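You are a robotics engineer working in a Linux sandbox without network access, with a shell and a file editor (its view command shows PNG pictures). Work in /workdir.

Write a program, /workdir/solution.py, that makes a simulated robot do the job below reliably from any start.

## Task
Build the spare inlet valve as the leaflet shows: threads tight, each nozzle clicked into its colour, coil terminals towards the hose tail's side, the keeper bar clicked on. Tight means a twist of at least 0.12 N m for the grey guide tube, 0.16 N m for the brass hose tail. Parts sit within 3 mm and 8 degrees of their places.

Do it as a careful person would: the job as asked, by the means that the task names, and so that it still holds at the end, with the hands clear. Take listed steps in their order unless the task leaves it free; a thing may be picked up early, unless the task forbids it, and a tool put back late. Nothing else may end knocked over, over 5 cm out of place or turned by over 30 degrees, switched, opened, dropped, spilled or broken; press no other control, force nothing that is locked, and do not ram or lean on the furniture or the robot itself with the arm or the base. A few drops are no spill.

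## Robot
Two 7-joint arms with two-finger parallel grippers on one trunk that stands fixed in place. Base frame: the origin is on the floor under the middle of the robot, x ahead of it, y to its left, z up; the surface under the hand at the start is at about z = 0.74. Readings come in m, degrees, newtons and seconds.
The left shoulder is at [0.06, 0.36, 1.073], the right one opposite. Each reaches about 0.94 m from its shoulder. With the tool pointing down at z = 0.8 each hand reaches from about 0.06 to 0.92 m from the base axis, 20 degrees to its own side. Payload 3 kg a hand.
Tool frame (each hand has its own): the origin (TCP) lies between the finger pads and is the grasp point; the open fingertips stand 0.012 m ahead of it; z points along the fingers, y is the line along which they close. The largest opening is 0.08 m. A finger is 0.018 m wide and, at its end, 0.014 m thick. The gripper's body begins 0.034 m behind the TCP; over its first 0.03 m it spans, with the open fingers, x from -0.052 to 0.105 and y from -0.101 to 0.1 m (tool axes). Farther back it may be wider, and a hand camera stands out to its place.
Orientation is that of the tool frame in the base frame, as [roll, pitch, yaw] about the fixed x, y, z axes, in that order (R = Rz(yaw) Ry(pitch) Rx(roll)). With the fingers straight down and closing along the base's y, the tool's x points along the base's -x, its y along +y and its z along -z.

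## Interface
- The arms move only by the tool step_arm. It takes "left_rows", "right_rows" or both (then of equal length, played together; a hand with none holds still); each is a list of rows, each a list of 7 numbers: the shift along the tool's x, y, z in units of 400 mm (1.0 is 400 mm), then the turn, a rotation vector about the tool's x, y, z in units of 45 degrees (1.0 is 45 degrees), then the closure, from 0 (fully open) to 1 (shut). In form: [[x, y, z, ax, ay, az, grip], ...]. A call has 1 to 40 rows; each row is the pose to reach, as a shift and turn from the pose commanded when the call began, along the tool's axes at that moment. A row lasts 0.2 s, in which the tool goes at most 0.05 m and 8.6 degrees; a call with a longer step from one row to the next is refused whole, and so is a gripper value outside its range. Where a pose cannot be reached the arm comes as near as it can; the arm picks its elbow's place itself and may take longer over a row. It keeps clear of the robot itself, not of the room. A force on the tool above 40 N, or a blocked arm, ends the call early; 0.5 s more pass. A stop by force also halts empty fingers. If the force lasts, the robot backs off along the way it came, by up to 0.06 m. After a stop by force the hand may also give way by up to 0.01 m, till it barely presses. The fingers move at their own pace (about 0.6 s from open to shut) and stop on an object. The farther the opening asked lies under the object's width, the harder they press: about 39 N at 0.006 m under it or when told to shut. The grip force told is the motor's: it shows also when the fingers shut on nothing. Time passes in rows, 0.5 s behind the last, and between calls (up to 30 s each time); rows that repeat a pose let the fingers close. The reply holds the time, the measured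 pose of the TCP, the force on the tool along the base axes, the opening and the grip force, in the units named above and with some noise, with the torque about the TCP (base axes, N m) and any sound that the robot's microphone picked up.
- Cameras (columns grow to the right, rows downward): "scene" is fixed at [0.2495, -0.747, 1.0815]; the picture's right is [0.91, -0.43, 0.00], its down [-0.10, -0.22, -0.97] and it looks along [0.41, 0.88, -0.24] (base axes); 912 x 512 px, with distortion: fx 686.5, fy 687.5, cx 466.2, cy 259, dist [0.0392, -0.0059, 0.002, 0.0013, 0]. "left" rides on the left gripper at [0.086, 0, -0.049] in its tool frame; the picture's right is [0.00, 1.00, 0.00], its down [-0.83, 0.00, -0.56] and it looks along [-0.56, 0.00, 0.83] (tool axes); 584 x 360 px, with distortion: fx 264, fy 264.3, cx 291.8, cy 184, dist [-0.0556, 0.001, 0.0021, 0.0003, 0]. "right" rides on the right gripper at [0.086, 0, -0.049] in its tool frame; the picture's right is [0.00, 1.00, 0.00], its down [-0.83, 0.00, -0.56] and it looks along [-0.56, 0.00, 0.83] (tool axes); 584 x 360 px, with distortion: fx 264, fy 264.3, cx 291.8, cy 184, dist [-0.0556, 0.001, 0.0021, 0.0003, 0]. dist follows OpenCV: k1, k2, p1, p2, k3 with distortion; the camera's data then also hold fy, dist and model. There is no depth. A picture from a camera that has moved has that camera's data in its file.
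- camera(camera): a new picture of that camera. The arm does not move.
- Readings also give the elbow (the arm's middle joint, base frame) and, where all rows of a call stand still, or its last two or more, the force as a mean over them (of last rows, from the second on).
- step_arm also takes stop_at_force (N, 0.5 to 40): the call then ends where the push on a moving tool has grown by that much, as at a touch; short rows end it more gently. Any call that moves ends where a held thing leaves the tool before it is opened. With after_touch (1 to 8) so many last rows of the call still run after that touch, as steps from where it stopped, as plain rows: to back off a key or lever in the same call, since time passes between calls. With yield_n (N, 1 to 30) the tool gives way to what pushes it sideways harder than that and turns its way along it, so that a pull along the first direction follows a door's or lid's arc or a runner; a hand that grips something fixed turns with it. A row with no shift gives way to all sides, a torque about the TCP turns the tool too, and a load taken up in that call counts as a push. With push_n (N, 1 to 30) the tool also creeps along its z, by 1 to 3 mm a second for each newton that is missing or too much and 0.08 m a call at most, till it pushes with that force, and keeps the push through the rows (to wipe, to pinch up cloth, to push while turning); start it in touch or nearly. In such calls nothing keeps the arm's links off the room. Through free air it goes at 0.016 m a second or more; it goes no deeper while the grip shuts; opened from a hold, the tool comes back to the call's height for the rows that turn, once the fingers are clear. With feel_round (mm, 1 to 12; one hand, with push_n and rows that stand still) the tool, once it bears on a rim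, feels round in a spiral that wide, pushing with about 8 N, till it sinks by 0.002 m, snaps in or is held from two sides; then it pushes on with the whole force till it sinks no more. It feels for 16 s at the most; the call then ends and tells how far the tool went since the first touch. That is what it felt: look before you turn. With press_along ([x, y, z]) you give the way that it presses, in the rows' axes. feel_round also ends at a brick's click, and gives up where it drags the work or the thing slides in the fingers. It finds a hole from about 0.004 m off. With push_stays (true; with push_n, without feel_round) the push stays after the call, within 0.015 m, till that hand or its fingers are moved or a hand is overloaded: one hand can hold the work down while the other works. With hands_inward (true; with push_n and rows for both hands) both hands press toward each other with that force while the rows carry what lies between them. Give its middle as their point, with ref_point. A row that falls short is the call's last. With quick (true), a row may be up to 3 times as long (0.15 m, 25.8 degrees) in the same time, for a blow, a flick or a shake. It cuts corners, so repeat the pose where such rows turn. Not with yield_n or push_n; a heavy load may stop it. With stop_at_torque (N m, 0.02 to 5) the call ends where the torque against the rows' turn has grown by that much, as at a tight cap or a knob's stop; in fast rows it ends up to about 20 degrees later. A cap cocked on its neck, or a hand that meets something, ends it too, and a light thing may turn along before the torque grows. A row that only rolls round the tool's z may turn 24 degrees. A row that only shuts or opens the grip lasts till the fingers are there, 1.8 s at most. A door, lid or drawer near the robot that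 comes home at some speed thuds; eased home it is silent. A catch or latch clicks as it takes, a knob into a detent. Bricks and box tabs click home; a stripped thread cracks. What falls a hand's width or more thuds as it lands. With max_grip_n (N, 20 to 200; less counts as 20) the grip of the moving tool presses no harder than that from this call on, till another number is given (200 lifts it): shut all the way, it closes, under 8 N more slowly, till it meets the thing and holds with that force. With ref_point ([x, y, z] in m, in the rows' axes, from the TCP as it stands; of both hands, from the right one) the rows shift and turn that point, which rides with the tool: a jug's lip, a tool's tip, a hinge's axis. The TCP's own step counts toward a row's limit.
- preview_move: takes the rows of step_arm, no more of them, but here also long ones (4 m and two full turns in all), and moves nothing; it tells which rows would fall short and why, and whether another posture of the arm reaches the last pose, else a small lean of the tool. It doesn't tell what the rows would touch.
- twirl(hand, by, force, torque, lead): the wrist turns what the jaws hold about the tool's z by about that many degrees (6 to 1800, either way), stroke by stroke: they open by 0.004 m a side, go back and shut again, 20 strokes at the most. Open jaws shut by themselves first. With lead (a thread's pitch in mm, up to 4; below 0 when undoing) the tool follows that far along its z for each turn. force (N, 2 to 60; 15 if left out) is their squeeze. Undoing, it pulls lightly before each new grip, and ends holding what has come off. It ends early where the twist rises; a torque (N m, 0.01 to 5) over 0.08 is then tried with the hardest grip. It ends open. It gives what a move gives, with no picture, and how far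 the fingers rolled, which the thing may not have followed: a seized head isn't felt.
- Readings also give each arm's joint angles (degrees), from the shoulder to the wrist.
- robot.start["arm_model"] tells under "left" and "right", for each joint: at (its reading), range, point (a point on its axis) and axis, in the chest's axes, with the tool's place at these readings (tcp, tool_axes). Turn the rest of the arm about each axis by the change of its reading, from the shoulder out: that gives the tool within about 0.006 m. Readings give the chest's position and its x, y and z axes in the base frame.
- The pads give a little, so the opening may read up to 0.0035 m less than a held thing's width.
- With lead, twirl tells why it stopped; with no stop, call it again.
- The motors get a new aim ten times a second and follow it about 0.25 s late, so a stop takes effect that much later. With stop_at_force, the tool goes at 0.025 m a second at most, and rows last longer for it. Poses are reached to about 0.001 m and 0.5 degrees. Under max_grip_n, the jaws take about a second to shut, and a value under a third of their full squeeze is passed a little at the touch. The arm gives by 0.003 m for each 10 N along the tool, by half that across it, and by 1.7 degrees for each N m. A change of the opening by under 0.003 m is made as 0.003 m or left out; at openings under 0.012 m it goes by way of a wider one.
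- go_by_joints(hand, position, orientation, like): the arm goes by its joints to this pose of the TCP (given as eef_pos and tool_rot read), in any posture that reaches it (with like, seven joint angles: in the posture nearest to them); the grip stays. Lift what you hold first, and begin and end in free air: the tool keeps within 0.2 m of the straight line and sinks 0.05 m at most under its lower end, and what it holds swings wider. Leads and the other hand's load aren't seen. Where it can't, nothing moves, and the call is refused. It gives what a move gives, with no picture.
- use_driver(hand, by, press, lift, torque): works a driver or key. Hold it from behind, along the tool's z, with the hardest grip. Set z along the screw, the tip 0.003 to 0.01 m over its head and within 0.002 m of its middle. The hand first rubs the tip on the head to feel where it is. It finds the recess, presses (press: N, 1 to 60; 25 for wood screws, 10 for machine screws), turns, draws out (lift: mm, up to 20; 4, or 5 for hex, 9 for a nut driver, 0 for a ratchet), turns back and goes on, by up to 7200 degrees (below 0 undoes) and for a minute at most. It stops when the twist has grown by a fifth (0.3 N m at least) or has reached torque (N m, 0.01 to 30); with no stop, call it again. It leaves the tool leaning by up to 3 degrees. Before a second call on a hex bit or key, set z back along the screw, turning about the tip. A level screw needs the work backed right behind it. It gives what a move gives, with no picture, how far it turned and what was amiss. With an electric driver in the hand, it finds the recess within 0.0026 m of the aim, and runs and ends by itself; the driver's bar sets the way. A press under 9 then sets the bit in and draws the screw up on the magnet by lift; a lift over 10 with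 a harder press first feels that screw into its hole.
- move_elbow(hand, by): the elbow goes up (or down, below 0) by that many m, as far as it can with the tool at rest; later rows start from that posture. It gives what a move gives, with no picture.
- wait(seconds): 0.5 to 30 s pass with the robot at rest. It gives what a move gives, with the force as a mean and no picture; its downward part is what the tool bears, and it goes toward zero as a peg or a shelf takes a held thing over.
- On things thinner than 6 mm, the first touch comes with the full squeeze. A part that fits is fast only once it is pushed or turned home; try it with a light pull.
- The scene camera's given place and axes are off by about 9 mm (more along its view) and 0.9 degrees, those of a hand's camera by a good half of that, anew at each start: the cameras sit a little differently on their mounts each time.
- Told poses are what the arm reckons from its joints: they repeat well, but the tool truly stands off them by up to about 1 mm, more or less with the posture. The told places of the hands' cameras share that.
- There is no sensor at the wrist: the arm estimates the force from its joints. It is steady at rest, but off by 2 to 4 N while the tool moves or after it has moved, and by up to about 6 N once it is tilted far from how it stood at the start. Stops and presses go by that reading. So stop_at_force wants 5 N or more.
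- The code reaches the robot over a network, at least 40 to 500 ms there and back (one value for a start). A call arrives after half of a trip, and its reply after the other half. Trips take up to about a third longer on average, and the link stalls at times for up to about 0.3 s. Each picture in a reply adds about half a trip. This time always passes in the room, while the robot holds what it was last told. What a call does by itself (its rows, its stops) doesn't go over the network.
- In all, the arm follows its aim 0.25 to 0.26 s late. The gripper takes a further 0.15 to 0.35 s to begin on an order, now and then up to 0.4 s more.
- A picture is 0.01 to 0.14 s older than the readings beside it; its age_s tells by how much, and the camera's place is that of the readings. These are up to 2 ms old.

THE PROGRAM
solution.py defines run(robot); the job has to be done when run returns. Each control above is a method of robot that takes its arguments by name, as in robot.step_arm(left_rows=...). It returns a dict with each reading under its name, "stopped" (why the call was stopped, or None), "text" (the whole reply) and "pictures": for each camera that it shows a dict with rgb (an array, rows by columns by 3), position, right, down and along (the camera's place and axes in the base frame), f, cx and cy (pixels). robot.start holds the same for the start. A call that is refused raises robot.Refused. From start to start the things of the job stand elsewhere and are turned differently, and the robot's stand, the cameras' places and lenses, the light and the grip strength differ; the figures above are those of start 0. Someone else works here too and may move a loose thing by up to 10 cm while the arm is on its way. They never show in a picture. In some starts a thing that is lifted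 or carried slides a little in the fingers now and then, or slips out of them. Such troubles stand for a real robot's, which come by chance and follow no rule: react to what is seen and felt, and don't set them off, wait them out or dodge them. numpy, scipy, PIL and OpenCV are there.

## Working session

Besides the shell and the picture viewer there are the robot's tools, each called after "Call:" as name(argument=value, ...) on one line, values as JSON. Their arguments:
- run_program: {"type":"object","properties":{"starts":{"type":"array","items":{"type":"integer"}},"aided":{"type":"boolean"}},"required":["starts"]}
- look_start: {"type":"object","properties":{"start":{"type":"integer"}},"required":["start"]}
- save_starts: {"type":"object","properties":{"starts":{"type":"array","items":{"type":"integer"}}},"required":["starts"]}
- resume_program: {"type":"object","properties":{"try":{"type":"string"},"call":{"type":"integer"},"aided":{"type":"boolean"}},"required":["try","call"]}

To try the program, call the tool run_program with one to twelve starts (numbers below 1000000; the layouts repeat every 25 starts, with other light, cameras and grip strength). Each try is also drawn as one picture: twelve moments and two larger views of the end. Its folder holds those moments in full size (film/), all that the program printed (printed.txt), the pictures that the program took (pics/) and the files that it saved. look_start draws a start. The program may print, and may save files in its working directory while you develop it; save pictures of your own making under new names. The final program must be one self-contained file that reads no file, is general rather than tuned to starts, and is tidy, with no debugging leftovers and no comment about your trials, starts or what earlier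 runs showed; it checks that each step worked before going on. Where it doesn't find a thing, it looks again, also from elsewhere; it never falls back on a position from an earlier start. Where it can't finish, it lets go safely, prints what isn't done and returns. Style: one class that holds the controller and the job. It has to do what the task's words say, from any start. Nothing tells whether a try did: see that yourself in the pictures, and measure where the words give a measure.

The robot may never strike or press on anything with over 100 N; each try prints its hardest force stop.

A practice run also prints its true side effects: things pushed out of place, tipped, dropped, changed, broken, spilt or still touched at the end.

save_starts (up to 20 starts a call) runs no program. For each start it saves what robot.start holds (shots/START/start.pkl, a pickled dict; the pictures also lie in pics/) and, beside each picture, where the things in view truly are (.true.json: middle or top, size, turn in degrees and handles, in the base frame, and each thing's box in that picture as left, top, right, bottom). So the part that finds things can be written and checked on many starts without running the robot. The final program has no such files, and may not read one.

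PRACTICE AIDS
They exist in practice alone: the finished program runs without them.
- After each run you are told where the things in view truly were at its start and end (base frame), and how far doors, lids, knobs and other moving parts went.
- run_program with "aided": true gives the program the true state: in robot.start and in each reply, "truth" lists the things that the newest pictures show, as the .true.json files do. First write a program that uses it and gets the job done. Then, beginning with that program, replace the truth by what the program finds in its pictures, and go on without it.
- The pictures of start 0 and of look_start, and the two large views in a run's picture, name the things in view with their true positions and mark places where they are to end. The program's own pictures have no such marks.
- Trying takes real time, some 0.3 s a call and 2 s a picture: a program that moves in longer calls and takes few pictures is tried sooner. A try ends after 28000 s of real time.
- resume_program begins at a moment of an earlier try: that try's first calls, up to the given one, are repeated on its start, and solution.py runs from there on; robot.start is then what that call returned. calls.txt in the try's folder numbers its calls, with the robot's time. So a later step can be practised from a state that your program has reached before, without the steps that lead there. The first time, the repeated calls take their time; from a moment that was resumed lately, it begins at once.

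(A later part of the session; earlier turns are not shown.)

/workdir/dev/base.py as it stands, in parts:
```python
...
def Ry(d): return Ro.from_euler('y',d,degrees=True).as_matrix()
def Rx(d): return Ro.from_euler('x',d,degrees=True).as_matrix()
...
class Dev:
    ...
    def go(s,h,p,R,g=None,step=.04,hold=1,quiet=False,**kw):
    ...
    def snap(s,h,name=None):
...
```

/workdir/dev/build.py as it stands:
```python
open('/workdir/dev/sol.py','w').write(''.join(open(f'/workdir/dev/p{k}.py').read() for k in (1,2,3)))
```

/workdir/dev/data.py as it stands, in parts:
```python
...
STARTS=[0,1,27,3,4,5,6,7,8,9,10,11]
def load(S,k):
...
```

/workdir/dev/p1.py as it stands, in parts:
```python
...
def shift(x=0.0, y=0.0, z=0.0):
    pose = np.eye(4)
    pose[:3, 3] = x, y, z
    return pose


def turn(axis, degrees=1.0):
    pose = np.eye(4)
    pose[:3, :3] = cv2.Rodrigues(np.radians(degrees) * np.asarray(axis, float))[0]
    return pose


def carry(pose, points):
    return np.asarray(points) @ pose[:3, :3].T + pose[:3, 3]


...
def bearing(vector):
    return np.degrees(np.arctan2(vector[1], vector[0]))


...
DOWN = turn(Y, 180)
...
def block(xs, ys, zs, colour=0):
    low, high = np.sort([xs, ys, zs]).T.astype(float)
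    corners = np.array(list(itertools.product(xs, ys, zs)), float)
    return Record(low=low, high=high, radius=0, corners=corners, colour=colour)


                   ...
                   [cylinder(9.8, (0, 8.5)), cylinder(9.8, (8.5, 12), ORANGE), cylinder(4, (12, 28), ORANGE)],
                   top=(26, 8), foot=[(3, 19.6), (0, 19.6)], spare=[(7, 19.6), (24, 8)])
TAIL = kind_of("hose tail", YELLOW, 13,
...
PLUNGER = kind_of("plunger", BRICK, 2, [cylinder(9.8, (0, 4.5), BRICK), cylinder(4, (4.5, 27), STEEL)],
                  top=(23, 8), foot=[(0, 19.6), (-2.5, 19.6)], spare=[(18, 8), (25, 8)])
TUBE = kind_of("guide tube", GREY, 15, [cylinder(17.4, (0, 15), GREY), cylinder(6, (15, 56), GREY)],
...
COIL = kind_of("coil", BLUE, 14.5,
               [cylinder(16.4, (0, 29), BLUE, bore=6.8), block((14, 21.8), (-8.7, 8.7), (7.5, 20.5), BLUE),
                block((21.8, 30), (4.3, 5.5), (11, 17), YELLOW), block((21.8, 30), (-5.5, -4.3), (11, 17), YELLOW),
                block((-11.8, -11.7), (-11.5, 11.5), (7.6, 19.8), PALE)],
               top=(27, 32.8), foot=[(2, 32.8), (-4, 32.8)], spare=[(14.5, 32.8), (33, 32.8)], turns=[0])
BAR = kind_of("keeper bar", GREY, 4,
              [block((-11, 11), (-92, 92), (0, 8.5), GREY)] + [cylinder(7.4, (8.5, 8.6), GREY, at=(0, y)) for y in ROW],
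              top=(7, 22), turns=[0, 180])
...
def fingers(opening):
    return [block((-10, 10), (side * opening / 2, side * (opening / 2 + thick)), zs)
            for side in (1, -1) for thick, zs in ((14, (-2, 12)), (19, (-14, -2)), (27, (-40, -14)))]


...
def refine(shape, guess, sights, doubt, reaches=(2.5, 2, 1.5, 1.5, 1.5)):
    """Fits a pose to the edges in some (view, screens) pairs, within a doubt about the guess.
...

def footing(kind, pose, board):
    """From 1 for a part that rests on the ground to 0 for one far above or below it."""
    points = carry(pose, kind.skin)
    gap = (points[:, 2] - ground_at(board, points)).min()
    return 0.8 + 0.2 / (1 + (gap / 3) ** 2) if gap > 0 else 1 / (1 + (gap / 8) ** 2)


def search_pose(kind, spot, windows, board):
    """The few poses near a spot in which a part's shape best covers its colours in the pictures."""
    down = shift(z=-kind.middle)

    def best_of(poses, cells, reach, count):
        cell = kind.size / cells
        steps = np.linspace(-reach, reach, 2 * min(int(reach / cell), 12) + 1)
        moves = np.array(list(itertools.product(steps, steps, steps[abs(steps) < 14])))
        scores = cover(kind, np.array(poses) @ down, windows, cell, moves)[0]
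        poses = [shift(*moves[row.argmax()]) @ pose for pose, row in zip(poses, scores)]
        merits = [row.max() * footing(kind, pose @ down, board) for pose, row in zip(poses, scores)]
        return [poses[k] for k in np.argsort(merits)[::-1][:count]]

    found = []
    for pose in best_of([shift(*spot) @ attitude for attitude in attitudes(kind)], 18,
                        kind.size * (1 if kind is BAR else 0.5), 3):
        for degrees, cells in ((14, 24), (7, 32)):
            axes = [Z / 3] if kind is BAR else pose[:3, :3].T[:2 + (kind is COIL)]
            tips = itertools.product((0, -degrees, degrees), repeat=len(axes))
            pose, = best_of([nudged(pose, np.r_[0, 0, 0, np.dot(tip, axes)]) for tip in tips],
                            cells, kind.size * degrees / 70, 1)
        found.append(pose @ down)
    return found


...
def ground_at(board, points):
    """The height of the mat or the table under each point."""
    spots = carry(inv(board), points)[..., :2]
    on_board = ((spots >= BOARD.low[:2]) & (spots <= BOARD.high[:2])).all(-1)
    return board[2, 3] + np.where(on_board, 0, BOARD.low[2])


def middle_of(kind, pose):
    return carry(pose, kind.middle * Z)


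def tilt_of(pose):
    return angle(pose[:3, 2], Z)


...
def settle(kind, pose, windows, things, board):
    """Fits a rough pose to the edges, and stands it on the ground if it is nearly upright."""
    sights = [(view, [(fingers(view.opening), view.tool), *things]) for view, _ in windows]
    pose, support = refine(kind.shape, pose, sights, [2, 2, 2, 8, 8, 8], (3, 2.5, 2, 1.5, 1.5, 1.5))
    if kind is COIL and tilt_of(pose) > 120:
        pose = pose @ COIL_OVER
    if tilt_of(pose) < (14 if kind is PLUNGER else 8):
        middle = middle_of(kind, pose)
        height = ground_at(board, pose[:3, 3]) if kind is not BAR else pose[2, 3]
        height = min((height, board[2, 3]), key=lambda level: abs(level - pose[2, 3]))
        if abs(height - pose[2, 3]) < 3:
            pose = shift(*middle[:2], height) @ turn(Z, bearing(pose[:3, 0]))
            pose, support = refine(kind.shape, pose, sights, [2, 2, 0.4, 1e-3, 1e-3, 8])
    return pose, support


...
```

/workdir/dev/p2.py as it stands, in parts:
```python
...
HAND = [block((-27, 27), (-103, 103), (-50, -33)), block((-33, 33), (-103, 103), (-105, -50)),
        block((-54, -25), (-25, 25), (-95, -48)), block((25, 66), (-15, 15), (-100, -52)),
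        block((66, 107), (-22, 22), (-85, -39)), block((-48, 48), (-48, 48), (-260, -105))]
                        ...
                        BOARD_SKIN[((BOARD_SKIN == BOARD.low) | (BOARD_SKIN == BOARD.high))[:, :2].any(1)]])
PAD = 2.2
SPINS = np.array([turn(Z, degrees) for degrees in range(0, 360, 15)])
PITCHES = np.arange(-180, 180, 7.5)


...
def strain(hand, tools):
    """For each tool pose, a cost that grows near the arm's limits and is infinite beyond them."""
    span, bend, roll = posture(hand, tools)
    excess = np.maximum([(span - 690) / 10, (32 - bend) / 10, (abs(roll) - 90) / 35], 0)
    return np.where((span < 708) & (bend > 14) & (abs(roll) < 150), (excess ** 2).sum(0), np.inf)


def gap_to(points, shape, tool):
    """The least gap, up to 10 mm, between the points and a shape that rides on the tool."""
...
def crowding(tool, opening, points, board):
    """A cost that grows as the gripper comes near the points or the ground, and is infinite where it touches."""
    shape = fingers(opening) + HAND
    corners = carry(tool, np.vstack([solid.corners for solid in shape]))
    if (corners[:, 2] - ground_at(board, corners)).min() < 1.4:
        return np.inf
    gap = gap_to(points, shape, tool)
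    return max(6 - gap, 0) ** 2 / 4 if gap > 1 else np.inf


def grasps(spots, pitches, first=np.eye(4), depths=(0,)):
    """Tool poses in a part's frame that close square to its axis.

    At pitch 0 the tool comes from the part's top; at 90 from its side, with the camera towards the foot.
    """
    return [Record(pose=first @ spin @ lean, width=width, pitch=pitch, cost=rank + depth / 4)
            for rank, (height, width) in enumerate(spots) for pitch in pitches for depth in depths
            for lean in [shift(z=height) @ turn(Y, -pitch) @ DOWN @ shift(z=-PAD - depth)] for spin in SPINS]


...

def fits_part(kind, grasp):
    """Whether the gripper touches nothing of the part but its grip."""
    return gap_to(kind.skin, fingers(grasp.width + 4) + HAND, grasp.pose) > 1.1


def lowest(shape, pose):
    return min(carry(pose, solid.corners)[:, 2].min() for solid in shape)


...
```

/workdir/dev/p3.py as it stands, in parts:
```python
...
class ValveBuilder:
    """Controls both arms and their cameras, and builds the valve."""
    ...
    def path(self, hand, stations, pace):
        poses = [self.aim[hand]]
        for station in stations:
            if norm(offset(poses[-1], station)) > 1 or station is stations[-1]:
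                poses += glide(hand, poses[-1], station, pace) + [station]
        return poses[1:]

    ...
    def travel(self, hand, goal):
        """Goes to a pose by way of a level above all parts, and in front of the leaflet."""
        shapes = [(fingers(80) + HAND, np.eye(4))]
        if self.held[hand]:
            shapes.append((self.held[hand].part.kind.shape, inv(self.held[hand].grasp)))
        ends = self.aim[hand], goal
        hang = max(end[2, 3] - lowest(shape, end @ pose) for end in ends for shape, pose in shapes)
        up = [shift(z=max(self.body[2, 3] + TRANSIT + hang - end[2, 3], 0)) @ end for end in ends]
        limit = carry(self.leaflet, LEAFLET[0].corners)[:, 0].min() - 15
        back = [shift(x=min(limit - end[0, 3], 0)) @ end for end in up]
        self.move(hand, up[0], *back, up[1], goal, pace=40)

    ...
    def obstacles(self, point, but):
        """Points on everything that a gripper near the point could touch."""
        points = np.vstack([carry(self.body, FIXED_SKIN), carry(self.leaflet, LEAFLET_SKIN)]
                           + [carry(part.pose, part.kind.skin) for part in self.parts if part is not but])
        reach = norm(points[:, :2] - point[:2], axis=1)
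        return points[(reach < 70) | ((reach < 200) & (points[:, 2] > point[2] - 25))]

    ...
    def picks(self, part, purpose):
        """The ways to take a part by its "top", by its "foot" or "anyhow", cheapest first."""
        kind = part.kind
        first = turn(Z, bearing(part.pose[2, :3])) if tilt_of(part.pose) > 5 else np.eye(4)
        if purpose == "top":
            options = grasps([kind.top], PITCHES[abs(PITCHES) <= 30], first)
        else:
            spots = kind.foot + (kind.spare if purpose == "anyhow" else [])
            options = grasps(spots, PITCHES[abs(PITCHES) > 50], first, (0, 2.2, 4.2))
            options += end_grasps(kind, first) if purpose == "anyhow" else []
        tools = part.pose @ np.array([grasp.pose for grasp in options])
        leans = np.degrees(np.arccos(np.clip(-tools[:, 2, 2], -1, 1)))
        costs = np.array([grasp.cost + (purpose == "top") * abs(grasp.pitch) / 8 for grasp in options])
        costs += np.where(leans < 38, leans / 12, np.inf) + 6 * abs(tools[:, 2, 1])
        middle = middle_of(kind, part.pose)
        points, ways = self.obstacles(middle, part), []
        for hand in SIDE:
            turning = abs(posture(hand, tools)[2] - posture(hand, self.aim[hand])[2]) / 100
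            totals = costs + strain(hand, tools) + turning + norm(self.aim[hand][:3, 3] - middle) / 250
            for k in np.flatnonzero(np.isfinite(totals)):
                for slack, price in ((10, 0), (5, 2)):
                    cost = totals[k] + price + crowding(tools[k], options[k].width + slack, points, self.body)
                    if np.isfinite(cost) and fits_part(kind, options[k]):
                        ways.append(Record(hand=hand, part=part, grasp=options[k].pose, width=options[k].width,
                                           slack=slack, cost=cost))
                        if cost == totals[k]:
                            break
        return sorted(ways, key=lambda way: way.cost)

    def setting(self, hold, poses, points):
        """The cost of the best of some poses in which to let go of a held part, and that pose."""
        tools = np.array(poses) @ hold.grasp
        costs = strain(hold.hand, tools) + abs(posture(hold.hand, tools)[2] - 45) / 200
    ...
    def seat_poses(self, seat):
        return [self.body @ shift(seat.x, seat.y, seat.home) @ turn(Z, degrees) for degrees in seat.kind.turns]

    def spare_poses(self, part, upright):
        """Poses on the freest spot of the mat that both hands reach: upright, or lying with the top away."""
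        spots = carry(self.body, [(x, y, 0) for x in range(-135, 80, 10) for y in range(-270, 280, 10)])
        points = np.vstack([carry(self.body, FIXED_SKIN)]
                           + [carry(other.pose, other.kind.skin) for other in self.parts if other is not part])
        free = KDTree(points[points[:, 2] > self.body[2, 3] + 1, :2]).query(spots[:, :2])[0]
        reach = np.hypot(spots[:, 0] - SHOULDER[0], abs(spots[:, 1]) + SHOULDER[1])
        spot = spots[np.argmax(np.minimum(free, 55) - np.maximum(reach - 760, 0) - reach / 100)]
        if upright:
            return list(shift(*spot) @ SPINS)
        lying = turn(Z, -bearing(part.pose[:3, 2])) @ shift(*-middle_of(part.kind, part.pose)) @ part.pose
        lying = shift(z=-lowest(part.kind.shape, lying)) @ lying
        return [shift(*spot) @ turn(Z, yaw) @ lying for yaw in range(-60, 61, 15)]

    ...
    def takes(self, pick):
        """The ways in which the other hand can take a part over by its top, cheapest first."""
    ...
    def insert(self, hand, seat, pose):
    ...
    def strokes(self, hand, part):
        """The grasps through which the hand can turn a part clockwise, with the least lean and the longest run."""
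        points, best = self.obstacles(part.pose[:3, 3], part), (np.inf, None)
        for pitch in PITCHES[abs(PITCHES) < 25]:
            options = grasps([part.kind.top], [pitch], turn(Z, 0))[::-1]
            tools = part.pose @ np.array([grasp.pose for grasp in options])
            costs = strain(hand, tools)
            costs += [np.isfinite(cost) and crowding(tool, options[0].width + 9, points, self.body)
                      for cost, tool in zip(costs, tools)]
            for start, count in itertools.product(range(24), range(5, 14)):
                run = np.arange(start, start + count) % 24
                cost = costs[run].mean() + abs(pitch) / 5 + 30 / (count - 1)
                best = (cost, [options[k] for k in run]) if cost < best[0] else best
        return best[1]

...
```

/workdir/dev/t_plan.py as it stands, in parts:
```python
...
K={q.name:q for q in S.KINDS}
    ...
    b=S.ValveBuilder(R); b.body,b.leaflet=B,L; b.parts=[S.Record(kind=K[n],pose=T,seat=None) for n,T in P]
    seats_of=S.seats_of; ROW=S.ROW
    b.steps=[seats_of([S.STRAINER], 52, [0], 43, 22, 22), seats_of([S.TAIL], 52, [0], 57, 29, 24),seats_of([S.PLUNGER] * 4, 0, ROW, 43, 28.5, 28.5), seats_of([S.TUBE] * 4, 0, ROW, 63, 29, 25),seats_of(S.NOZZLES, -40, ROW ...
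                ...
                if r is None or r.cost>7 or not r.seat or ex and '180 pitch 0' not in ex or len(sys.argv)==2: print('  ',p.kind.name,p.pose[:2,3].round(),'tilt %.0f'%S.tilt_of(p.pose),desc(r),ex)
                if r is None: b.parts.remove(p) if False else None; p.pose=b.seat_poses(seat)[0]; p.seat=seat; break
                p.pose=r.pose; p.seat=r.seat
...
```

```bash
cd /workdir/dev && cat > /tmp/t.py <<'E'
import sys; sys.path.insert(0,'/workdir/dev')
from t_plan import *
for k in STARTS:
    B,L,P=pickle.load(open(f'/workdir/tmp/lay{k}.pkl','rb'))
    print(k,'%.1f'%B[2,3],[(n[:4],round(S.tilt_of(T)),round(float((S.carry(T,K[n].skin)[:,2]-S.ground_at(B,S.carry(T,K[n].skin))).min()),1)) for n,T in P if S.tilt_of(T)>0 or n[0]=='k'])
E
python /tmp/t.py
```

```text
0 751.3 [('guid', 0, -0.5), ('guid', 0, -0.5), ('guid', 0, -0.4), ('keep', 0, 8.1), ('guid', 106, -0.8), ('coil', 0, 0.1), ('coil', 0, 0.2), ('coil', 0, -0.1), ('coil', 0, -0.1), ('blue', 90, -1.1), ('hose', 0, -0.4), ('yell', 89, -0.8), ('stra', 0, -0.5), ('plun', 0, 0.0), ('plun', 0, -0.1), ('plun', 0, -0.1), ('plun', 0, -0.3), ('red ', 90, -0.7), ('gree', 75, -1.2)]
1 750.8 [('guid', 0, 0.4), ('guid', 92, 0.4), ('keep', 0, 8.5), ('guid', 105, -0.7), ('guid', 90, 0.1), ('coil', 0, 0.7), ('coil', 90, -0.3), ('coil', 0, 0.5), ('coil', 0, 0.7), ('blue', 91, 0.8), ('hose', 0, -0.6), ('yell', 89, -0.3), ('stra', 0, -0.1), ('plun', 0, -0.3), ('plun', 0, -0.1), ('plun', 104, -0.1), ('plun', 106, -0.3), ('red ', 92, -0.1)]
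27 751.2 [('guid', 0, -0.3), ('guid', 0, -0.5), ('keep', 0, 6.5), ('guid', 105, -0.7), ('guid', 90, -0.3), ('coil', 0, 0.1), ('coil', 0, -0.2), ('coil', 91, -1.4), ('coil', 0, -0.1), ('blue', 172, 0.6), ('hose', 0, -0.3), ('yell', 88, -0.2), ('stra', 0, -0.4), ('plun', 108, -1.9), ('plun', 0, -0.4), ('plun', 0, -0.4), ('plun', 0, -0.2), ('red ', 88, -0.3), ('gree', 94, -0.5)]
3 751.2 [('guid', 0, -0.4), ('guid', 119, -1.9), ('guid', 90, -0.4), ('guid', 91, 0.7), ('keep', 0, 8.2), ('coil', 0, 0.2), ('coil', 0, -0.0), ('coil', 0, -0.1), ('coil', 22, -0.1), ('blue', 90, -0.4), ('hose', 0, -0.2), ('yell', 91, -1.2), ('stra', 0, -0.0), ('plun', 0, -0.3), ('plun', 0, 0.1), ('plun', 0, -0.3), ('plun', 105, -1.3), ('red ', 90, -1.2), ('gree', 96, -1.1)]
4 751.0 [('guid', 104, 0.1), ('guid', 0, 0.2), ('guid', 0, -0.1), ('keep', 0, 8.9), ('guid', 103, -0.9), ('coil', 0, 0.4), ('coil', 0, 0.3), ('coil', 0, 1.0), ('coil', 0, 0.4), ('blue', 89, 0.1), ('hose', 0, -0.3), ('yell', 92, -0.8), ('stra', 0, 0.1), ('plun', 0, -0.0), ('plun', 0, 0.1), ('plun', 105, 0.9), ('plun', 0, -0.1), ('red ', 89, -0.5), ('gree', 94, -0.7)]
5 750.9 [('guid', 0, 0.0), ('guid', 107, -0.2), ('keep', 0, 8.1), ('guid', 91, -0.4), ('guid', 105, -0.4), ('coil', 0, 0.1), ('coil', 0, 0.0), ('coil', 0, -0.5), ('coil', 0, -0.0), ('blue', 89, -0.8), ('hose', 0, -0.0), ('yell', 91, -1.1), ('stra', 0, -0.0), ('plun', 0, -0.3), ('plun', 0, 0.0), ('plun', 0, 0.3), ('plun', 0, 0.1), ('red ', 90, -1.6), ('gree', 89, -1.4)]
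6 751.1 [('guid', 0, -0.4), ('keep', 0, 8.1), ('guid', 105, -0.7), ('guid', 90, -0.3), ('guid', 106, 0.4), ('coil', 0, 0.1), ('coil', 0, 0.2), ('coil', 27, 1.2), ('coil', 0, 0.1), ('blue', 91, -0.5), ('hose', 0, -0.5), ('yell', 94, -0.4), ('stra', 0, 0.2), ('plun', 0, -0.3), ('plun', 0, 0.1), ('plun', 0, -0.2), ('plun', 0, 0.2), ('red ', 84, 0.3), ('gree', 86, -0.7)]
7 751.2 [('guid', 0, -0.4), ('keep', 0, 8.1), ('guid', 104, -1.0), ('guid', 90, -0.0), ('guid', 90, 0.4), ('coil', 0, -0.0), ('coil', 0, -0.0), ('coil', 29, 0.8), ('coil', 0, -0.1), ('blue', 90, -0.8), ('hose', 0, -0.1), ('yell', 90, -1.2), ('stra', 0, -0.5), ('plun', 107, -2.0), ('plun', 0, 0.2), ('plun', 0, -0.2), ('plun', 0, 0.1), ('red ', 89, -0.5), ('gree', 89, -1.0)]
8 750.8 [('guid', 0, -0.2), ('guid', 89, -0.6), ('keep', 0, 8.1), ('guid', 105, 0.1), ('guid', 107, -0.7), ('coil', 0, 0.2), ('coil', 90, -0.0), ('coil', 0, 0.4), ('coil', 0, 0.3), ('blue', 89, -0.4), ('hose', 0, -0.1), ('yell', 91, -0.6), ('stra', 0, 0.1), ('plun', 0, 0.2), ('plun', 105, -0.3), ('plun', 0, 0.1), ('plun', 0, 0.0), ('red ', 89, -0.6), ('gree', 90, -0.0)]
9 750.9 [('guid', 0, 0.0), ('guid', 0, 0.3), ('keep', 0, 7.9), ('guid', 103, -1.8), ('guid', 89, -0.7), ('coil', 0, -0.3), ('coil', 0, -0.2), ('coil', 0, -0.0), ('coil', 24, -0.4), ('blue', 88, -1.2), ('hose', 20, -1.1), ('yell', 92, -1.9), ('stra', 0, 0.2), ('plun', 0, -0.2), ('plun', 0, -0.3), ('plun', 0, -0.3), ('plun', 105, -1.2), ('red ', 88, -1.2), ('gree', 90, -0.9)]
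10 751.6 [('guid', 0, -0.3), ('guid', 0, -0.5), ('guid', 104, -0.8), ('keep', 0, 7.8), ('guid', 104, -0.1), ('coil', 0, -0.3), ('coil', 89, -1.1), ('coil', 0, -0.2), ('coil', 0, -0.1), ('blue', 90, -0.9), ('hose', 21, -1.5), ('yell', 88, -0.9), ('stra', 0, -0.3), ('plun', 0, -0.1), ('plun', 0, 0.1), ('plun', 103, -1.7), ('plun', 0, -0.1), ('red ', 90, -0.6), ('gree', 90, -0.4)]
11 750.8 [('guid', 0, 0.5), ('guid', 100, -0.5), ('keep', 0, 7.8), ('guid', 120, -0.8), ('guid', 92, 0.7), ('coil', 0, 0.1), ('coil', 0, 0.1), ('coil', 0, 0.0), ('coil', 0, -0.2), ('blue', 93, -0.8), ('hose', 0, -0.0), ('yell', 93, -1.5), ('stra', 0, 0.3), ('plun', 0, 0.3), ('plun', 0, -0.1), ('plun', 0, 0.1), ('plun', 0, 0.4), ('red ', 84, -1.0), ('gree', 92, -1.5)]
```

```bash
cd /workdir/dev && python - <<'E'
s=open('p1.py').read()
old=s[s.index('def footing'):s.index('def search_pose')]
new='''def headroom(points, board):
    """How far the lowest of the points stands above the ground."""
    return (points[:, 2] - ground_at(board, points)).min()


def footing(kind, pose, board):
    """From 1 for a part that rests on the ground to 0 for one far above or below it."""
    gap = headroom(carry(pose, kind.skin), board)
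    return 0.8 + 0.2 / (1 + (gap / 3) ** 2) if gap > 0 else 1 / (1 + (gap / 8) ** 2)


'''
s=s.replace(old,new)
s=s.replace('''            pose, support = refine(kind.shape, pose, sights, [2, 2, 0.4, 1e-3, 1e-3, 8])
    return pose, support
''','''            return refine(kind.shape, pose, sights, [2, 2, 0.1, 1e-3, 1e-3, 8])
    gap = headroom(carry(pose, kind.skin), board)
    return (shift(z=-gap) @ pose if -2.5 < gap < 1.5 else pose), support
''')
s=s.replace('and stands it on the ground if it is nearly upright','and sets it on the ground if it is near that')
open('p1.py','w').write(s)

s=open('p2.py').read()
s=s.replace('''    corners = carry(tool, np.vstack([solid.corners for solid in shape]))
    if (corners[:, 2] - ground_at(board, corners)).min() < 1.4:
        return np.inf
''','''    if headroom(carry(tool, corners_of(shape)), board) < 1:
        return np.inf
''')
old=s[s.index('def grasps('):s.index('def fits_part')]
new='''def grasps(spots, pitches, first=np.eye(4)):
    """Tool poses in a part's frame that close square to its axis.

    At pitch 0 the tool comes from the part's top; at 90 from its side, with the camera towards the foot.
    """
    return [Record(pose=pose, width=width, pitch=pitch, cost=rank)
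            for rank, (height, width) in enumerate(spots) for pitch in pitches
            for pose in first @ SPINS @ shift(z=height) @ turn(Y, -pitch) @ DOWN @ shift(z=-PAD)]


def end_grasps(kind, first):
    """Tool poses in a part's frame that close along its axis."""
    return [Record(pose=pose, width=kind.length, pitch=90, cost=2 + abs(aside) / 4)
            for side in (1, -1) for aside in (0, -3, 3, -6, 6)
            for pose in first @ SPINS @ shift(z=kind.length / 2) @ turn(X, side * 90) @ shift(aside, 0, -PAD)]


'''
s=s.replace(old,new)
s=s.replace('''def lowest(shape, pose):
    return min(carry(pose, solid.corners)[:, 2].min() for solid in shape)
''','''def corners_of(shape):
    return np.vstack([solid.corners for solid in shape])


def lowest(shape, pose):
    return carry(pose, corners_of(shape))[:, 2].min()
''')
s=s.replace('''PAD = 2.2
''','''OPEN_HAND = fingers(80) + HAND
PAD = 2.2
''')
open('p2.py','w').write(s)

s=open('p3.py').read()
s=s.replace('fingers(80) + HAND','OPEN_HAND')
s=s.replace("grasps(spots, PITCHES[abs(PITCHES) > 50], first, (0, 2.2, 4.2))","grasps(spots, PITCHES[abs(PITCHES) > 50], first)")
old=s[s.index("            for k in np.flatnonzero(np.isfinite(totals)):"):s.index("        return sorted(ways, key=lambda way: way.cost)\n\n    def setting")]
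new='''            for k in np.flatnonzero(np.isfinite(totals)):
                width, best = options[k].width, (np.inf, 0, 0)
                for slack, price in ((10, 0), (5, 2)):
                    tips = carry(tools[k], corners_of(fingers(width + slack)))
                    short = max(1.2 - headroom(tips, self.body), 0) / -tools[k, 2, 2]
                    if short < 5.5 and price < best[0]:
                        cost = crowding(tools[k] @ shift(z=-short), width + slack, points, self.body)
                        best = min(best, (cost + price + (short / 4) ** 2, slack, short))
                way = Record(hand=hand, part=part, grasp=options[k].pose @ shift(z=-best[2]), width=width,
                             slack=best[1], cost=totals[k] + best[0])
                if np.isfinite(way.cost) and fits_part(kind, way.grasp, width):
                    ways.append(way)
'''
s=s.replace(old,new)
s=s.replace("fits_part(kind, grasp)","fits_part(kind, grasp.pose, grasp.width)")
open('p3.py','w').write(s)
s=open('p2.py').read()
s=s.replace("def fits_part(kind, grasp):","def fits_part(kind, grasp, width):").replace("fingers(grasp.width + 4) + HAND, grasp.pose) > 1.1","fingers(width + 4) + HAND, grasp) > 1.1")
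open('p2.py','w').write(s)
s=open('t_plan.py').read()
s=s.replace("    seats_of=S","    for p in b.parts:\n        g=S.headroom(S.carry(p.pose,p.kind.skin),B)\n        if g<1.5: p.pose=S.shift(z=-g)@p.pose\n    seats_of=S")
open('t_plan.py','w').write(s)
E
cat > /tmp/t.py <<'E'
import sys; sys.path.insert(0,'/workdir/dev')
from t_plan import *
B,L,P=pickle.load(open(f'/workdir/tmp/lay27.pkl','rb'))
b=S.ValveBuilder(R); b.body,b.leaflet=B,L; b.parts=[S.Record(kind=K[n],pose=T,seat=None) for n,T in P]
p=[p for p in b.parts if p.kind is S.BAR][0]
print(p.pose, len(b.picks(p,'top')), S.tilt_of(p.pose))
for g in S.grasps([S.BAR.top],[0])[5:8]: print(S.fits_part(S.BAR,g.pose,22), S.crowding(p.pose@g.pose,32,b.obstacles(p.pose[:3,3],p),B))
E
export OMP_NUM_THREADS=1; python /tmp/t.py
```

```text
[[  1.   -0.   -0.  542.5]
 [  0.    1.    0.  -40.7]
 [  0.   -0.    1.  757.7]
 [  0.    0.    0.    1. ]] 21 1.4758342033457865e-05
False 0.0
True 0.0
False 0.0
```

```bash
cd /workdir/dev && export OMP_NUM_THREADS=1; (python t_plan.py 0 1 27 3 4 5 > /tmp/o1 & python t_plan.py 6 7 8 9 10 11 > /tmp/o2; wait); cat /tmp/o1 /tmp/o2
```

```text
layout 0 [707.9  59.8]
   red nozzle [ 528. -159.] tilt 90 14.8 r pitch 90 w14+10 lean 0 ASIDE 
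   red nozzle [564. 208.] tilt 90 9.6 l pitch 83 w7+10 lean 7 > r pitch 8 w14+10 seat 
   green nozzle [ 837. -214.] tilt 75 NONE 
   blue nozzle [ 615. -226.] tilt 90 23.8 r pitch 90 w20+10 lean 0 ASIDE 
   blue nozzle [567. 210.] tilt 90 8.3 l pitch 83 w7+10 lean 8 > r pitch 0 w14+10 seat 
   coil [703. -75.] tilt 0 7.3 r pitch 0 w33+10 lean 0 ASIDE 
   keeper bar [593.  60.] tilt 0 NONE 
  time 17
layout 1 [758.6 -39.7]
   strainer [628.  80.] tilt 0 6.6 r pitch 0 w8+10 lean 0 ASIDE 
   strainer [623. 109.] tilt 0 6.5 l pitch 0 w8+10 lean 0 ASIDE 
   strainer [623. 109.] tilt 0 6.5 l pitch 0 w8+10 lean 0 ASIDE 
   hose tail [668. 244.] tilt 0 6.4 l pitch 0 w16+10 lean 0 ASIDE 
   hose tail [673.  90.] tilt 0 4.8 r pitch 15 w16+10 lean 15 seat stroke 105 pitch 15.0
   plunger [580. -52.] tilt 106 7.4 l pitch 105 w20+10 lean 1 > r pitch 15 w8+10 seat 
   yellow nozzle [ 583. -324.] tilt 89 NONE 
   blue nozzle [ 693. -368.] tilt 91 18.2 r pitch 90 w20+10 lean 1 ASIDE 
   coil [ 776. -170.] tilt 0 7.9 r pitch 8 w33+10 lean 8 seat 
   coil [ 599. -272.] tilt 90 8.9 r pitch 83 w33+10 lean 8 > l pitch 0 w33+10 ASIDE 
   keeper bar [644. -40.] tilt 0 NONE 
  time 38
layout 27 [657.8 -40. ]
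   guide tube [785.  63.] tilt 90 15.5 l pitch 90 w35+10 lean 0 > r pitch 30 w12+10 seat stroke 180 pitch 0.0
   yellow nozzle [ 625. -371.] tilt 88 8.4 r pitch 90 w7+5 lean 2 > l pitch 0 w14+10 seat 
   coil [476. -58.] tilt 91 14.9 r pitch 90 w33+10 lean 15 > l pitch 0 w33+10 ASIDE 
   keeper bar [543. -41.] tilt 0 NONE 
  time 24
layout 3 [657.5 110.7]
   guide tube [779. 367.] tilt 90 9.5 l pitch 97 w35+10 lean 17 > r pitch 22 w12+10 seat stroke 180 pitch 0.0
   red nozzle [ 629. -177.] tilt 90 19.9 r pitch 97 w14+10 lean 7 ASIDE 
   yellow nozzle [ 705. -179.] tilt 91 7.9 r pitch 98 w7+10 lean 7 > l pitch 0 w14+10 seat 
   green nozzle [ 668. -208.] tilt 96 17.1 r pitch 98 w14+10 lean 2 ASIDE 
   coil [683. -36.] tilt 0 7.5 r pitch 0 w33+10 lean 0 seat 
   coil [481. -23.] tilt 22 8.9 l pitch 0 w33+10 lean 22 seat 
   keeper bar [542. 111.] tilt 0 NONE 
  time 23
layout 4 [657.9 -39.7]
   green nozzle [ 572. -363.] tilt 94 20.1 r pitch 90 w14+10 lean 4 ASIDE 
   green nozzle [514. 102.] tilt 94 8.1 r pitch 90 w7+10 lean 4 > l pitch 8 w14+10 seat 
   blue nozzle [ 631. -355.] tilt 89 NONE 
   coil [ 627. -274.] tilt 0 8.0 r pitch 0 w33+10 lean 0 seat 
   coil [ 760. -270.] tilt 0 9.2 r pitch 8 w33+10 lean 8 ASIDE 
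   keeper bar [542. -39.] tilt 0 NONE 
  time 20
layout 5 [758.4  10.1]
   strainer [827. 225.] tilt 0 7.1 l pitch 0 w8+10 lean 0 ASIDE 
   strainer [624. 150.] tilt 0 6.5 l pitch 0 w8+10 lean 0 ASIDE 
   strainer [624. 150.] tilt 0 6.5 l pitch 0 w8+10 lean 0 ASIDE 
   hose tail [668. 341.] tilt 0 5.6 l pitch 15 w16+10 lean 15 seat stroke 105 pitch 22.5
   guide tube [720. 277.] tilt 105 4.5 l pitch 112 w35+10 lean 7 > r pitch 7 w12+10 seat stroke 120 pitch 7.5
   guide tube [901. 251.] tilt 107 9.6 l pitch 128 w35+10 lean 25 > r pitch 0 w12+10 seat stroke 180 pitch 0.0
   guide tube [890.  59.] tilt 91 NONE 
   red nozzle [ 616. -278.] tilt 90 21.6 r pitch 90 w14+10 lean 0 ASIDE 
   red nozzle [ 615. -141.] tilt 90 8.3 r pitch 83 w7+10 lean 8 > l pitch 0 w14+10 seat 
   green nozzle [ 799. -287.] tilt 89 17.3 r pitch 90 w20+10 lean 1 ASIDE 
   green nozzle [ 617. -139.] tilt 89 9.3 r pitch 83 w7+10 lean 6 > l pitch 0 w14+10 seat 
   keeper bar [643.  10.] tilt 0 NONE 
  time 16
layout 6 [708.2  59.3]
   red nozzle [ 732. -302.] tilt 84 15.4 r pitch 83 w14+10 lean 2 ASIDE 
   red nozzle [ 591. -143.] tilt 84 14.3 r pitch 83 w14+10 lean 2 ASIDE 
   red nozzle [ 591. -143.] tilt 84 14.3 r pitch 83 w14+10 lean 2 ASIDE 
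   green nozzle [ 613. -246.] tilt 86 10.9 r pitch 90 w7+10 lean 4 > l pitch 0 w14+10 seat 
   blue nozzle [ 752. -228.] tilt 91 18.4 r pitch 90 w20+10 lean 1 ASIDE 
   blue nozzle [568. 190.] tilt 91 8.9 r pitch 83 w7+10 lean 8 > l pitch 0 w14+10 seat 
   coil [667. -76.] tilt 0 6.6 r pitch 0 w33+10 lean 0 ASIDE 
   coil [819. -30.] tilt 27 NONE 
   keeper bar [593.  60.] tilt 0 NONE 
  time 18
layout 7 [707.5  60.2]
   plunger [830.  35.] tilt 107 NONE 
   yellow nozzle [ 576. -233.] tilt 90 21.8 r pitch 90 w20+10 lean 0 ASIDE 
   yellow nozzle [566. 199.] tilt 90 9.0 l pitch 83 w7+10 lean 8 > r pitch 0 w14+10 seat 
   green nozzle [ 586. -267.] tilt 89 15.0 r pitch 90 w14+10 lean 1 ASIDE 
   green nozzle [563. 201.] tilt 89 8.9 l pitch 83 w7+10 lean 7 > r pitch 0 w14+10 seat 
   coil [538.  63.] tilt 29 8.9 r pitch 0 w33+10 lean 29 seat 
   keeper bar [593.  60.] tilt 0 NONE 
  time 15
layout 8 [657.6 109.5]
   plunger [480.  31.] tilt 105 9.7 r pitch 105 w20+10 lean 0 > l pitch 15 w8+10 seat 
   yellow nozzle [ 548. -177.] tilt 91 NONE 
   coil [ 452. -152.] tilt 90 9.5 r pitch 90 w33+10 lean 0 > l pitch 0 w33+10 ASIDE 
   keeper bar [542. 110.] tilt 0 NONE 
  time 34
layout 9 [708.  -40.3]
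   hose tail [606. 284.] tilt 20 4.8 l pitch 8 w16+10 lean 13 seat stroke 120 pitch 15.0
   blue nozzle [ 683. -325.] tilt 88 NONE 
   coil [ 534. -174.] tilt 24 9.8 r pitch 15 w33+10 lean 17 seat 
   keeper bar [593. -40.] tilt 0 NONE 
  time 15
layout 10 [659.1 109.9]
   plunger [478. 302.] tilt 103 8.3 l pitch 105 w20+10 lean 2 > r pitch 7 w8+10 seat 
   guide tube [807. 258.] tilt 104 15.0 l pitch 83 w35+10 lean 27 > r pitch 0 w12+10 seat stroke 180 pitch 0.0
   coil [447. 107.] tilt 89 9.6 r pitch 90 w33+10 lean 1 > l pitch 0 w33+10 ASIDE 
   keeper bar [544. 110.] tilt 0 NONE 
  time 29
layout 11 [757.8  10.4]
   strainer [710. 240.] tilt 0 6.5 l pitch 0 w8+10 lean 0 ASIDE 
   strainer [ 623. -130.] tilt 0 6.1 r pitch 0 w8+10 lean 0 ASIDE 
   strainer [ 623. -130.] tilt 0 6.1 r pitch 0 w8+10 lean 0 ASIDE 
   hose tail [603. 312.] tilt 0 5.6 l pitch 15 w16+10 lean 15 seat stroke 105 pitch 22.5
   plunger [858. 118.] tilt 0 8.2 l pitch 15 w8+10 lean 15 seat 
   guide tube [894. 271.] tilt 92 19.0 l pitch 67 w35+10 lean 24 ASIDE 
   red nozzle [ 884. -249.] tilt 84 NONE 
   yellow nozzle [ 781. -302.] tilt 93 16.7 r pitch 90 w14+10 lean 3 ASIDE 
   green nozzle [ 696. -291.] tilt 92 11.0 r pitch 90 w7+10 lean 2 > l pitch 8 w14+10 seat 
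   blue nozzle [ 599. -269.] tilt 93 8.7 r pitch 90 w7+10 lean 3 > l pitch 0 w14+10 seat 
   coil [ 664. -186.] tilt 0 6.2 r pitch 0 w33+10 lean 0 ASIDE 
   coil [ 861. -163.] tilt 0 10.4 r pitch 15 w33+10 lean 15 ASIDE 
   coil [599. -40.] tilt 0 10.6 r pitch 8 w33+10 lean 7 seat 
   keeper bar [643.  10.] tilt 0 NONE 
  time 21
```

```bash
cd /workdir/dev && python - <<'E'
s=open('p1.py').read()
s=s.replace('''    return [block((-10, 10), (side * opening / 2, side * (opening / 2 + thick)), zs)
            for side in (1, -1) for thick, zs in ((14, (-2, 12)), (19, (-14, -2)), (27, (-40, -14)))]''',
'''    return [block((-half, half), (side * opening / 2, side * (opening / 2 + thick)), zs) for side in (1, -1)
            for half, thick, zs in ((9.2, 14, (-2, 12)), (10, 19, (-14, -2)), (10.5, 27, (-40, -14)))]''')
s=s.replace("top=(26, 8), foot=[(3, 19.6)","top=(28, 8), foot=[(3, 19.6)")
s=s.replace("top=(23, 8), foot=[(0, 19.6), (-2.5, 19.6)]","top=(25, 8), foot=[(0, 19.6), (-2.5, 19.6)]")
open('p1.py','w').write(s)

s=open('p2.py').read()
old=s[s.index('def grasps('):s.index('def fits_part')]
new='''def grasps(spots, pitches, spins):
    """Tool poses in a part's frame that close square to its axis.

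    At pitch 0 the tool comes from the part's top; at 90 from its side, with the camera towards the foot.
    """
    return [Record(pose=pose, width=width, pitch=pitch, cost=rank)
            for rank, (height, width) in enumerate(spots) for pitch in pitches
            for pose in spins @ shift(z=height) @ turn(Y, -pitch) @ DOWN @ shift(z=-PAD)]


def end_grasps(kind, spins):
    """Tool poses in a part's frame that close along its axis."""
    return [Record(pose=pose, width=kind.length, pitch=90, cost=2 + abs(aside) / 4 + abs(abs(roll) - 90) / 8)
            for roll in (90, 82, 98, -90, -82, -98) for aside in (0, -3, 3, -6, 6)
            for pose in spins @ shift(z=kind.length / 2) @ turn(X, roll) @ shift(aside, 0, -PAD)]


'''
s=s.replace(old,new)
s=s.replace("PITCHES = np.arange(-180, 180, 7.5)\n","FINE_SPINS = np.array([*SPINS, *(turn(Z, quarter + more) for quarter in range(0, 360, 90) for more in (-10, -5, 5, 10))])\nLEANS = np.array([0, -5, 5, -10, 10, -15, 15, -22, 22, -30, 30])\n")
s=s.replace("(span < 708)","(span < 715)").replace("(span - 690) / 10","(span - 690) / 12")
s=s.replace("board) < 1:","board) < 0.6:")
open('p2.py','w').write(s)

s=open('p3.py').read()
old=s[s.index("        first = turn(Z, bearing(part.pose[2, :3]))"):s.index("        tools = part.pose @ np.array([grasp.pose for grasp in options])\n        leans")]
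new='''        tilt = tilt_of(part.pose)
        first = turn(Z, bearing(part.pose[2, :3]) if tilt > 5 else 0)
        if purpose == "top":
            options = grasps([kind.top], LEANS, SPINS if kind is COIL else first @ SPINS)
        else:
            spots = kind.foot + (kind.spare if purpose == "anyhow" else [])
            options = grasps(spots, np.r_[LEANS + tilt, LEANS - tilt], first @ FINE_SPINS)
            options += end_grasps(kind, first @ FINE_SPINS) if purpose == "anyhow" else []
'''
s=s.replace(old,new)
s=s.replace("grasps([kind.top], PITCHES[abs(PITCHES) <= 30], first)","grasps([kind.top], LEANS[:-2], first @ SPINS)")
s=s.replace("for pitch in PITCHES[abs(PITCHES) < 25]:","for pitch in LEANS[:-2]:").replace("[pitch], turn(Z, 0))[::-1]","[pitch], SPINS[::-1])")
s=s.replace("max(1.2 - headroom(tips, self.body), 0)","max(0.8 - headroom(tips, self.body), 0)").replace("if short < 5.5 and","if short < 6.3 and")
s=s.replace("lying = shift(z=-lowest(part.kind.shape, lying)) @ lying","lying = shift(z=1 - lowest(part.kind.shape, lying)) @ lying")
open('p3.py','w').write(s)
s=open('t_plan.py').read()
s=s.replace("        g=S.headroom","        if p.kind in S.NOZZLES and abs(S.tilt_of(p.pose)-90)<16: m=S.middle_of(p.kind,p.pose); p.pose=S.shift(*m)@S.turn(S.Z,S.bearing(p.pose[:3,2]))@S.turn(S.Y,90)@S.shift(z=-12)\n        g=S.headroom")
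s=s.replace("if g<1.5:","if g<2.5:")
s=s.replace("                if r is None: b.parts","                if r is None: pickle.dump((b.parts.index(p),[(q.kind.name,q.pose) for q in b.parts],seat.x,seat.y,seat.home),open(f'/workdir/tmp/none{k}_{p.kind.name[:3]}.pkl','wb')); b.parts")
open('t_plan.py','w').write(s)
E
export OMP_NUM_THREADS=1; (python t_plan.py 0 1 27 3 4 5 > /tmp/o1 & python t_plan.py 6 7 8 9 10 11 > /tmp/o2; wait); cat /tmp/o1 /tmp/o2
```

```text
layout 0 [707.9  59.8]
   red nozzle [ 528. -159.] tilt 90 10.4 r pitch 90 w7+10 lean 0 > l pitch 0 w14+10 seat 
   green nozzle [ 837. -215.] tilt 90 7.4 r pitch 80 w7+10 lean 10 > l pitch 5 w14+10 seat 
   blue nozzle [ 615. -226.] tilt 90 23.6 r pitch 90 w20+10 lean 0 ASIDE 
   coil [703. -75.] tilt 0 7.3 r pitch 0 w33+10 lean 0 ASIDE 
   keeper bar [593.  60.] tilt 0 NONE 
  time 21
layout 1 [758.6 -39.7]
   hose tail [668. 244.] tilt 0 6.4 l pitch 0 w16+10 lean 0 ASIDE 
   hose tail [623. 109.] tilt 0 4.2 r pitch 10 w16+10 lean 10 seat stroke 135 pitch 15
   yellow nozzle [ 583. -324.] tilt 90 NONE 
   blue nozzle [ 693. -368.] tilt 90 17.7 r pitch 90 w20+10 lean 0 ASIDE 
   coil [ 776. -170.] tilt 0 7.2 r pitch 10 w33+10 lean 10 seat 
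   coil [ 599. -272.] tilt 90 10.9 r pitch 105 w33+10 lean 15 > l pitch 10 w33+10 ASIDE 
   keeper bar [644. -40.] tilt 0 NONE 
  time 39
layout 27 [657.8 -40. ]
   guide tube [785.  63.] tilt 90 16.1 l pitch 90 w56+10 lean 0 ASIDE 
   yellow nozzle [ 625. -371.] tilt 90 7.4 r pitch 90 w7+5 lean 0 > l pitch 0 w14+10 seat 
   coil [476. -58.] tilt 91 14.6 r pitch 101 w33+10 lean 14 > l pitch 22 w33+10 ASIDE 
   keeper bar [543. -41.] tilt 0 NONE 
  time 50
layout 3 [657.5 110.7]
   guide tube [779. 367.] tilt 90 8.6 l pitch 100 w35+10 lean 14 > r pitch 22 w12+10 seat stroke 180 pitch 0
   red nozzle [ 629. -177.] tilt 90 20.2 r pitch 105 w14+10 lean 15 ASIDE 
   yellow nozzle [ 705. -179.] tilt 90 7.0 r pitch 90 w7+10 lean 5 > l pitch 5 w14+10 seat 
   green nozzle [ 668. -208.] tilt 90 16.5 r pitch 90 w14+10 lean 0 ASIDE 
   coil [683. -36.] tilt 0 7.2 r pitch 5 w33+10 lean 5 seat 
   coil [481. -23.] tilt 22 9.1 r pitch 10 w33+10 lean 15 seat 
   keeper bar [542. 111.] tilt 0 NONE 
  time 31
layout 4 [657.9 -39.7]
   green nozzle [ 571. -363.] tilt 90 18.6 r pitch 90 w14+10 lean 0 ASIDE 
   blue nozzle [ 631. -355.] tilt 90 NONE 
   coil [ 627. -274.] tilt 0 8.0 r pitch 0 w33+10 lean 0 seat 
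   coil [ 760. -270.] tilt 0 9.3 r pitch 10 w33+10 lean 10 ASIDE 
   keeper bar [542. -39.] tilt 0 NONE 
  time 32
layout 5 [758.4  10.1]
   strainer [827. 225.] tilt 0 7.0 l pitch 0 w8+10 lean 0 ASIDE 
   strainer [624. 150.] tilt 0 6.5 l pitch 0 w8+10 lean 0 ASIDE 
   strainer [624. 150.] tilt 0 6.5 l pitch 0 w8+10 lean 0 ASIDE 
   hose tail [668. 341.] tilt 0 5.6 l pitch 15 w16+10 lean 15 seat stroke 105 pitch 15
   guide tube [720. 277.] tilt 105 4.2 l pitch 110 w35+10 lean 5 > r pitch 10 w12+10 seat stroke 150 pitch 5
   guide tube [890.  59.] tilt 91 NONE 
layout 6 [708.2  59.3]
   green nozzle [ 613. -246.] tilt 90 11.3 r pitch 80 w7+10 lean 10 > l pitch 0 w14+10 seat 
   blue nozzle [ 752. -228.] tilt 90 17.0 r pitch 90 w14+10 lean 5 ASIDE 
   coil [667. -76.] tilt 0 6.6 r pitch 0 w33+10 lean 0 ASIDE 
   coil [819. -30.] tilt 27 NONE Traceback (most recent call last):
  File "/workdir/dev/t_plan.py", line 37, in <module>
    if r is None: pickle.dump((b.parts.index(p),[(q.kind.name,q.pose) for q in b.parts],seat.x,seat.y,seat.home),open(f'/workdir/tmp/none{k}_{p.kind.name[:3]}.pkl','wb')); b.parts.remove(p) if False else None; p.pose=b.seat_poses(seat)[0]; p.seat=seat; break
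                               ~~~~~~~~~~~~~^^^
ValueError: The truth value of an array with more than one element is ambiguous. Use a.any() or a.all()
Traceback (most recent call last):
  File "/workdir/dev/t_plan.py", line 37, in <module>
    if r is None: pickle.dump((b.parts.index(p),[(q.kind.name,q.pose) for q in b.parts],seat.x,seat.y,seat.home),open(f'/workdir/tmp/none{k}_{p.kind.name[:3]}.pkl','wb')); b.parts.remove(p) if False else None; p.pose=b.seat_poses(seat)[0]; p.seat=seat; break
                               ~~~~~~~~~~~~~^^^
ValueError: The truth value of an array with more than one element is ambiguous. Use a.any() or a.all()
```

```bash
cd /workdir/dev && sed -i 's/b.parts.index(p)/[q is p for q in b.parts].index(True)/' t_plan.py && cat > t_why.py <<'E'
from t_plan import *
import glob
for f in sorted(glob.glob('/workdir/tmp/none*.pkl')):
    if len(sys.argv)>1 and not any(a in f for a in sys.argv[1:]): continue
    k=f.split('none')[1].split('_')[0]
    B,L,_=pickle.load(open(f'/workdir/tmp/lay{k}.pkl','rb')); i,P,x,y,z=pickle.load(open(f,'rb'))
    b=S.ValveBuilder(R); b.body,b.leaflet=B,L; b.parts=[S.Record(kind=K[n],pose=T,seat=None) for n,T in P]; p=b.parts[i]
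    seat=S.Record(kind=p.kind,x=x,y=y,home=z)
    up=S.tilt_of(p.pose)<45
    print(f,p.kind.name,S.carry(S.inv(B),S.middle_of(p.kind,p.pose)),'axis',S.bearing(p.pose[:3,2]).round(),S.tilt_of(p.pose).round(),'leaf',S.carry(S.inv(L),S.middle_of(p.kind,p.pose)))
    for purpose in (['top'] if up else ['foot','anyhow']):
        w=b.picks(p,purpose); print('   ',purpose,len(w),w and '%.1f'%w[0].cost, w and purpose=='foot' and len(b.takes(w[0])))
    if w and up:
        pts=b.obstacles(b.seat_poses(seat)[0][:3,3],p)
        for T in b.seat_poses(seat)[:2]:
            t=T@w[0].grasp; print(S.strain(w[0].hand,t),[S.gap_to(pts,[s],t).round(1) if S.gap_to(pts,[s],t)<10 else 10 for s in S.fingers(w[0].width+7)+S.HAND])
E
export OMP_NUM_THREADS=1; (python t_plan.py 5 11 8 > /tmp/o1 & python t_plan.py 6 7 9 > /tmp/o2; wait); cat /tmp/o1 /tmp/o2 | grep -e NONE -e layout; rm ../tmp/none{1,3,4,5,6,7,8,9,11,27}_kee.pkl; python t_why.py
```

```text
layout 5 [758.4  10.1]
   guide tube [890.  59.] tilt 91 NONE 
   keeper bar [643.  10.] tilt 0 NONE 
layout 11 [757.8  10.4]
   red nozzle [ 884. -249.] tilt 90 NONE 
   keeper bar [643.  10.] tilt 0 NONE 
layout 8 [657.6 109.5]
   yellow nozzle [ 548. -177.] tilt 90 NONE 
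   keeper bar [542. 110.] tilt 0 NONE 
layout 6 [708.2  59.3]
   coil [819. -30.] tilt 27 NONE 
   keeper bar [593.  60.] tilt 0 NONE 
layout 7 [707.5  60.2]
   plunger [830.  35.] tilt 107 NONE 
   keeper bar [593.  60.] tilt 0 NONE 
layout 9 [708.  -40.3]
   keeper bar [593. -40.] tilt 0 NONE 
/workdir/tmp/none0_kee.pkl keeper bar [-114.8   -0.1   12.1] axis 86.0 0.0 leaf [-236.7   -7.  -110. ]
    top 0 [] []
/workdir/tmp/none11_red.pkl red nozzle [ 116.9 -268.2   -4. ] axis -137.0 90.0 leaf [ -54.7 -268.2  -23.5]
    foot 0 [] []
    anyhow 0 [] []
/workdir/tmp/none1_yel.pkl yellow nozzle [-176.  -295.2   -4. ] axis -84.0 90.0 leaf [-281.7 -358.4 -154.5]
    foot 0 [] []
    anyhow 0 [] []
/workdir/tmp/none4_blu.pkl blue nozzle [ -35.8 -323.6   -4. ] axis -137.0 90.0 leaf [-159.1 -301.6  -83.7]
    foot 0 [] []
    anyhow 0 [] []
/workdir/tmp/none5_gui.pkl guide tube [118.6  42.    6.7] axis -151.0 91.0 leaf [-58.8 118.9 -13.5]
    foot 0 [] []
    anyhow 0 [] []
/workdir/tmp/none6_coi.pkl coil [118.  -89.1   9.4] axis 1.0 27.0 leaf [-79.5 -38.3 -22.4]
    top 0 [] []
/workdir/tmp/none7_plu.pkl plunger [124.2 -26.5   0.2] axis -23.0 107.0 leaf [-45.7 -69.9 -13.4]
    foot 0 [] []
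    anyhow 0 [] []
/workdir/tmp/none8_yel.pkl yellow nozzle [ -97.1 -290.6    7. ] axis -20.0 90.0 leaf [-235.2 -385.6 -115. ]
    foot 0 [] []
    anyhow 0 [] []
```

```bash
cd /workdir && cat > solution.py <<'E'
import sys; sys.path.insert(0,'/workdir/dev')
from base import *
def run(robot):
    d=Dev(robot); h='left'
    d.go('right',[.42,-.43,.98],DOWN,quiet=True)
    def z(): return d.r['left_eef_pos'], d.r['left_contact_force'], d.r['left_gripper_width']
    for p,g,R in (([.60,.12,.751],1,DOWN),([.60,.36,.740],1,DOWN),([.60,.36,.740],.7,Ry(-20)@DOWN),([.60,.36,.740],.7,Rx(20)@DOWN)):
        p=np.array(p)
        d.go(h,p+[0,0,.12],R,g=g,quiet=True); d.go(h,p+[0,0,.03],R,quiet=True)
        d.go(h,p+[0,0,.005],R,step=.001,stop_at_force=6,quiet=True); print('touch',z(),d.r['left_tool_rot'])
        d.go(h,p+[0,0,.12],R,quiet=True)
    # pad lower edge on the tube stem (top 751+56) and side edge
    p=np.array([.6582,.1952,.807])
    d.go(h,p+[0,0,.07],DOWN,g=.7,quiet=True)
    for dz in (13,12,11,10,9,8):
        d.go(h,p+[0,0,dz/1e3],DOWN,g=.7,quiet=True,step=.01); d.go(h,p+[0,0,dz/1e3],DOWN,quiet=True)
        d.r=robot.step_arm(left_rows=[[0,0,0,0,0,0,1]]); print('dz',dz,z()); d.r=robot.step_arm(left_rows=[[0,0,0,0,0,0,.7]])
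    d.snap('left')
    d.go(h,p+[0,0,.07],DOWN,quiet=True)
    r=robot.camera(camera='left'); print([k for k in r], r['text'][-300:])
E
```

```text
(no output)
```

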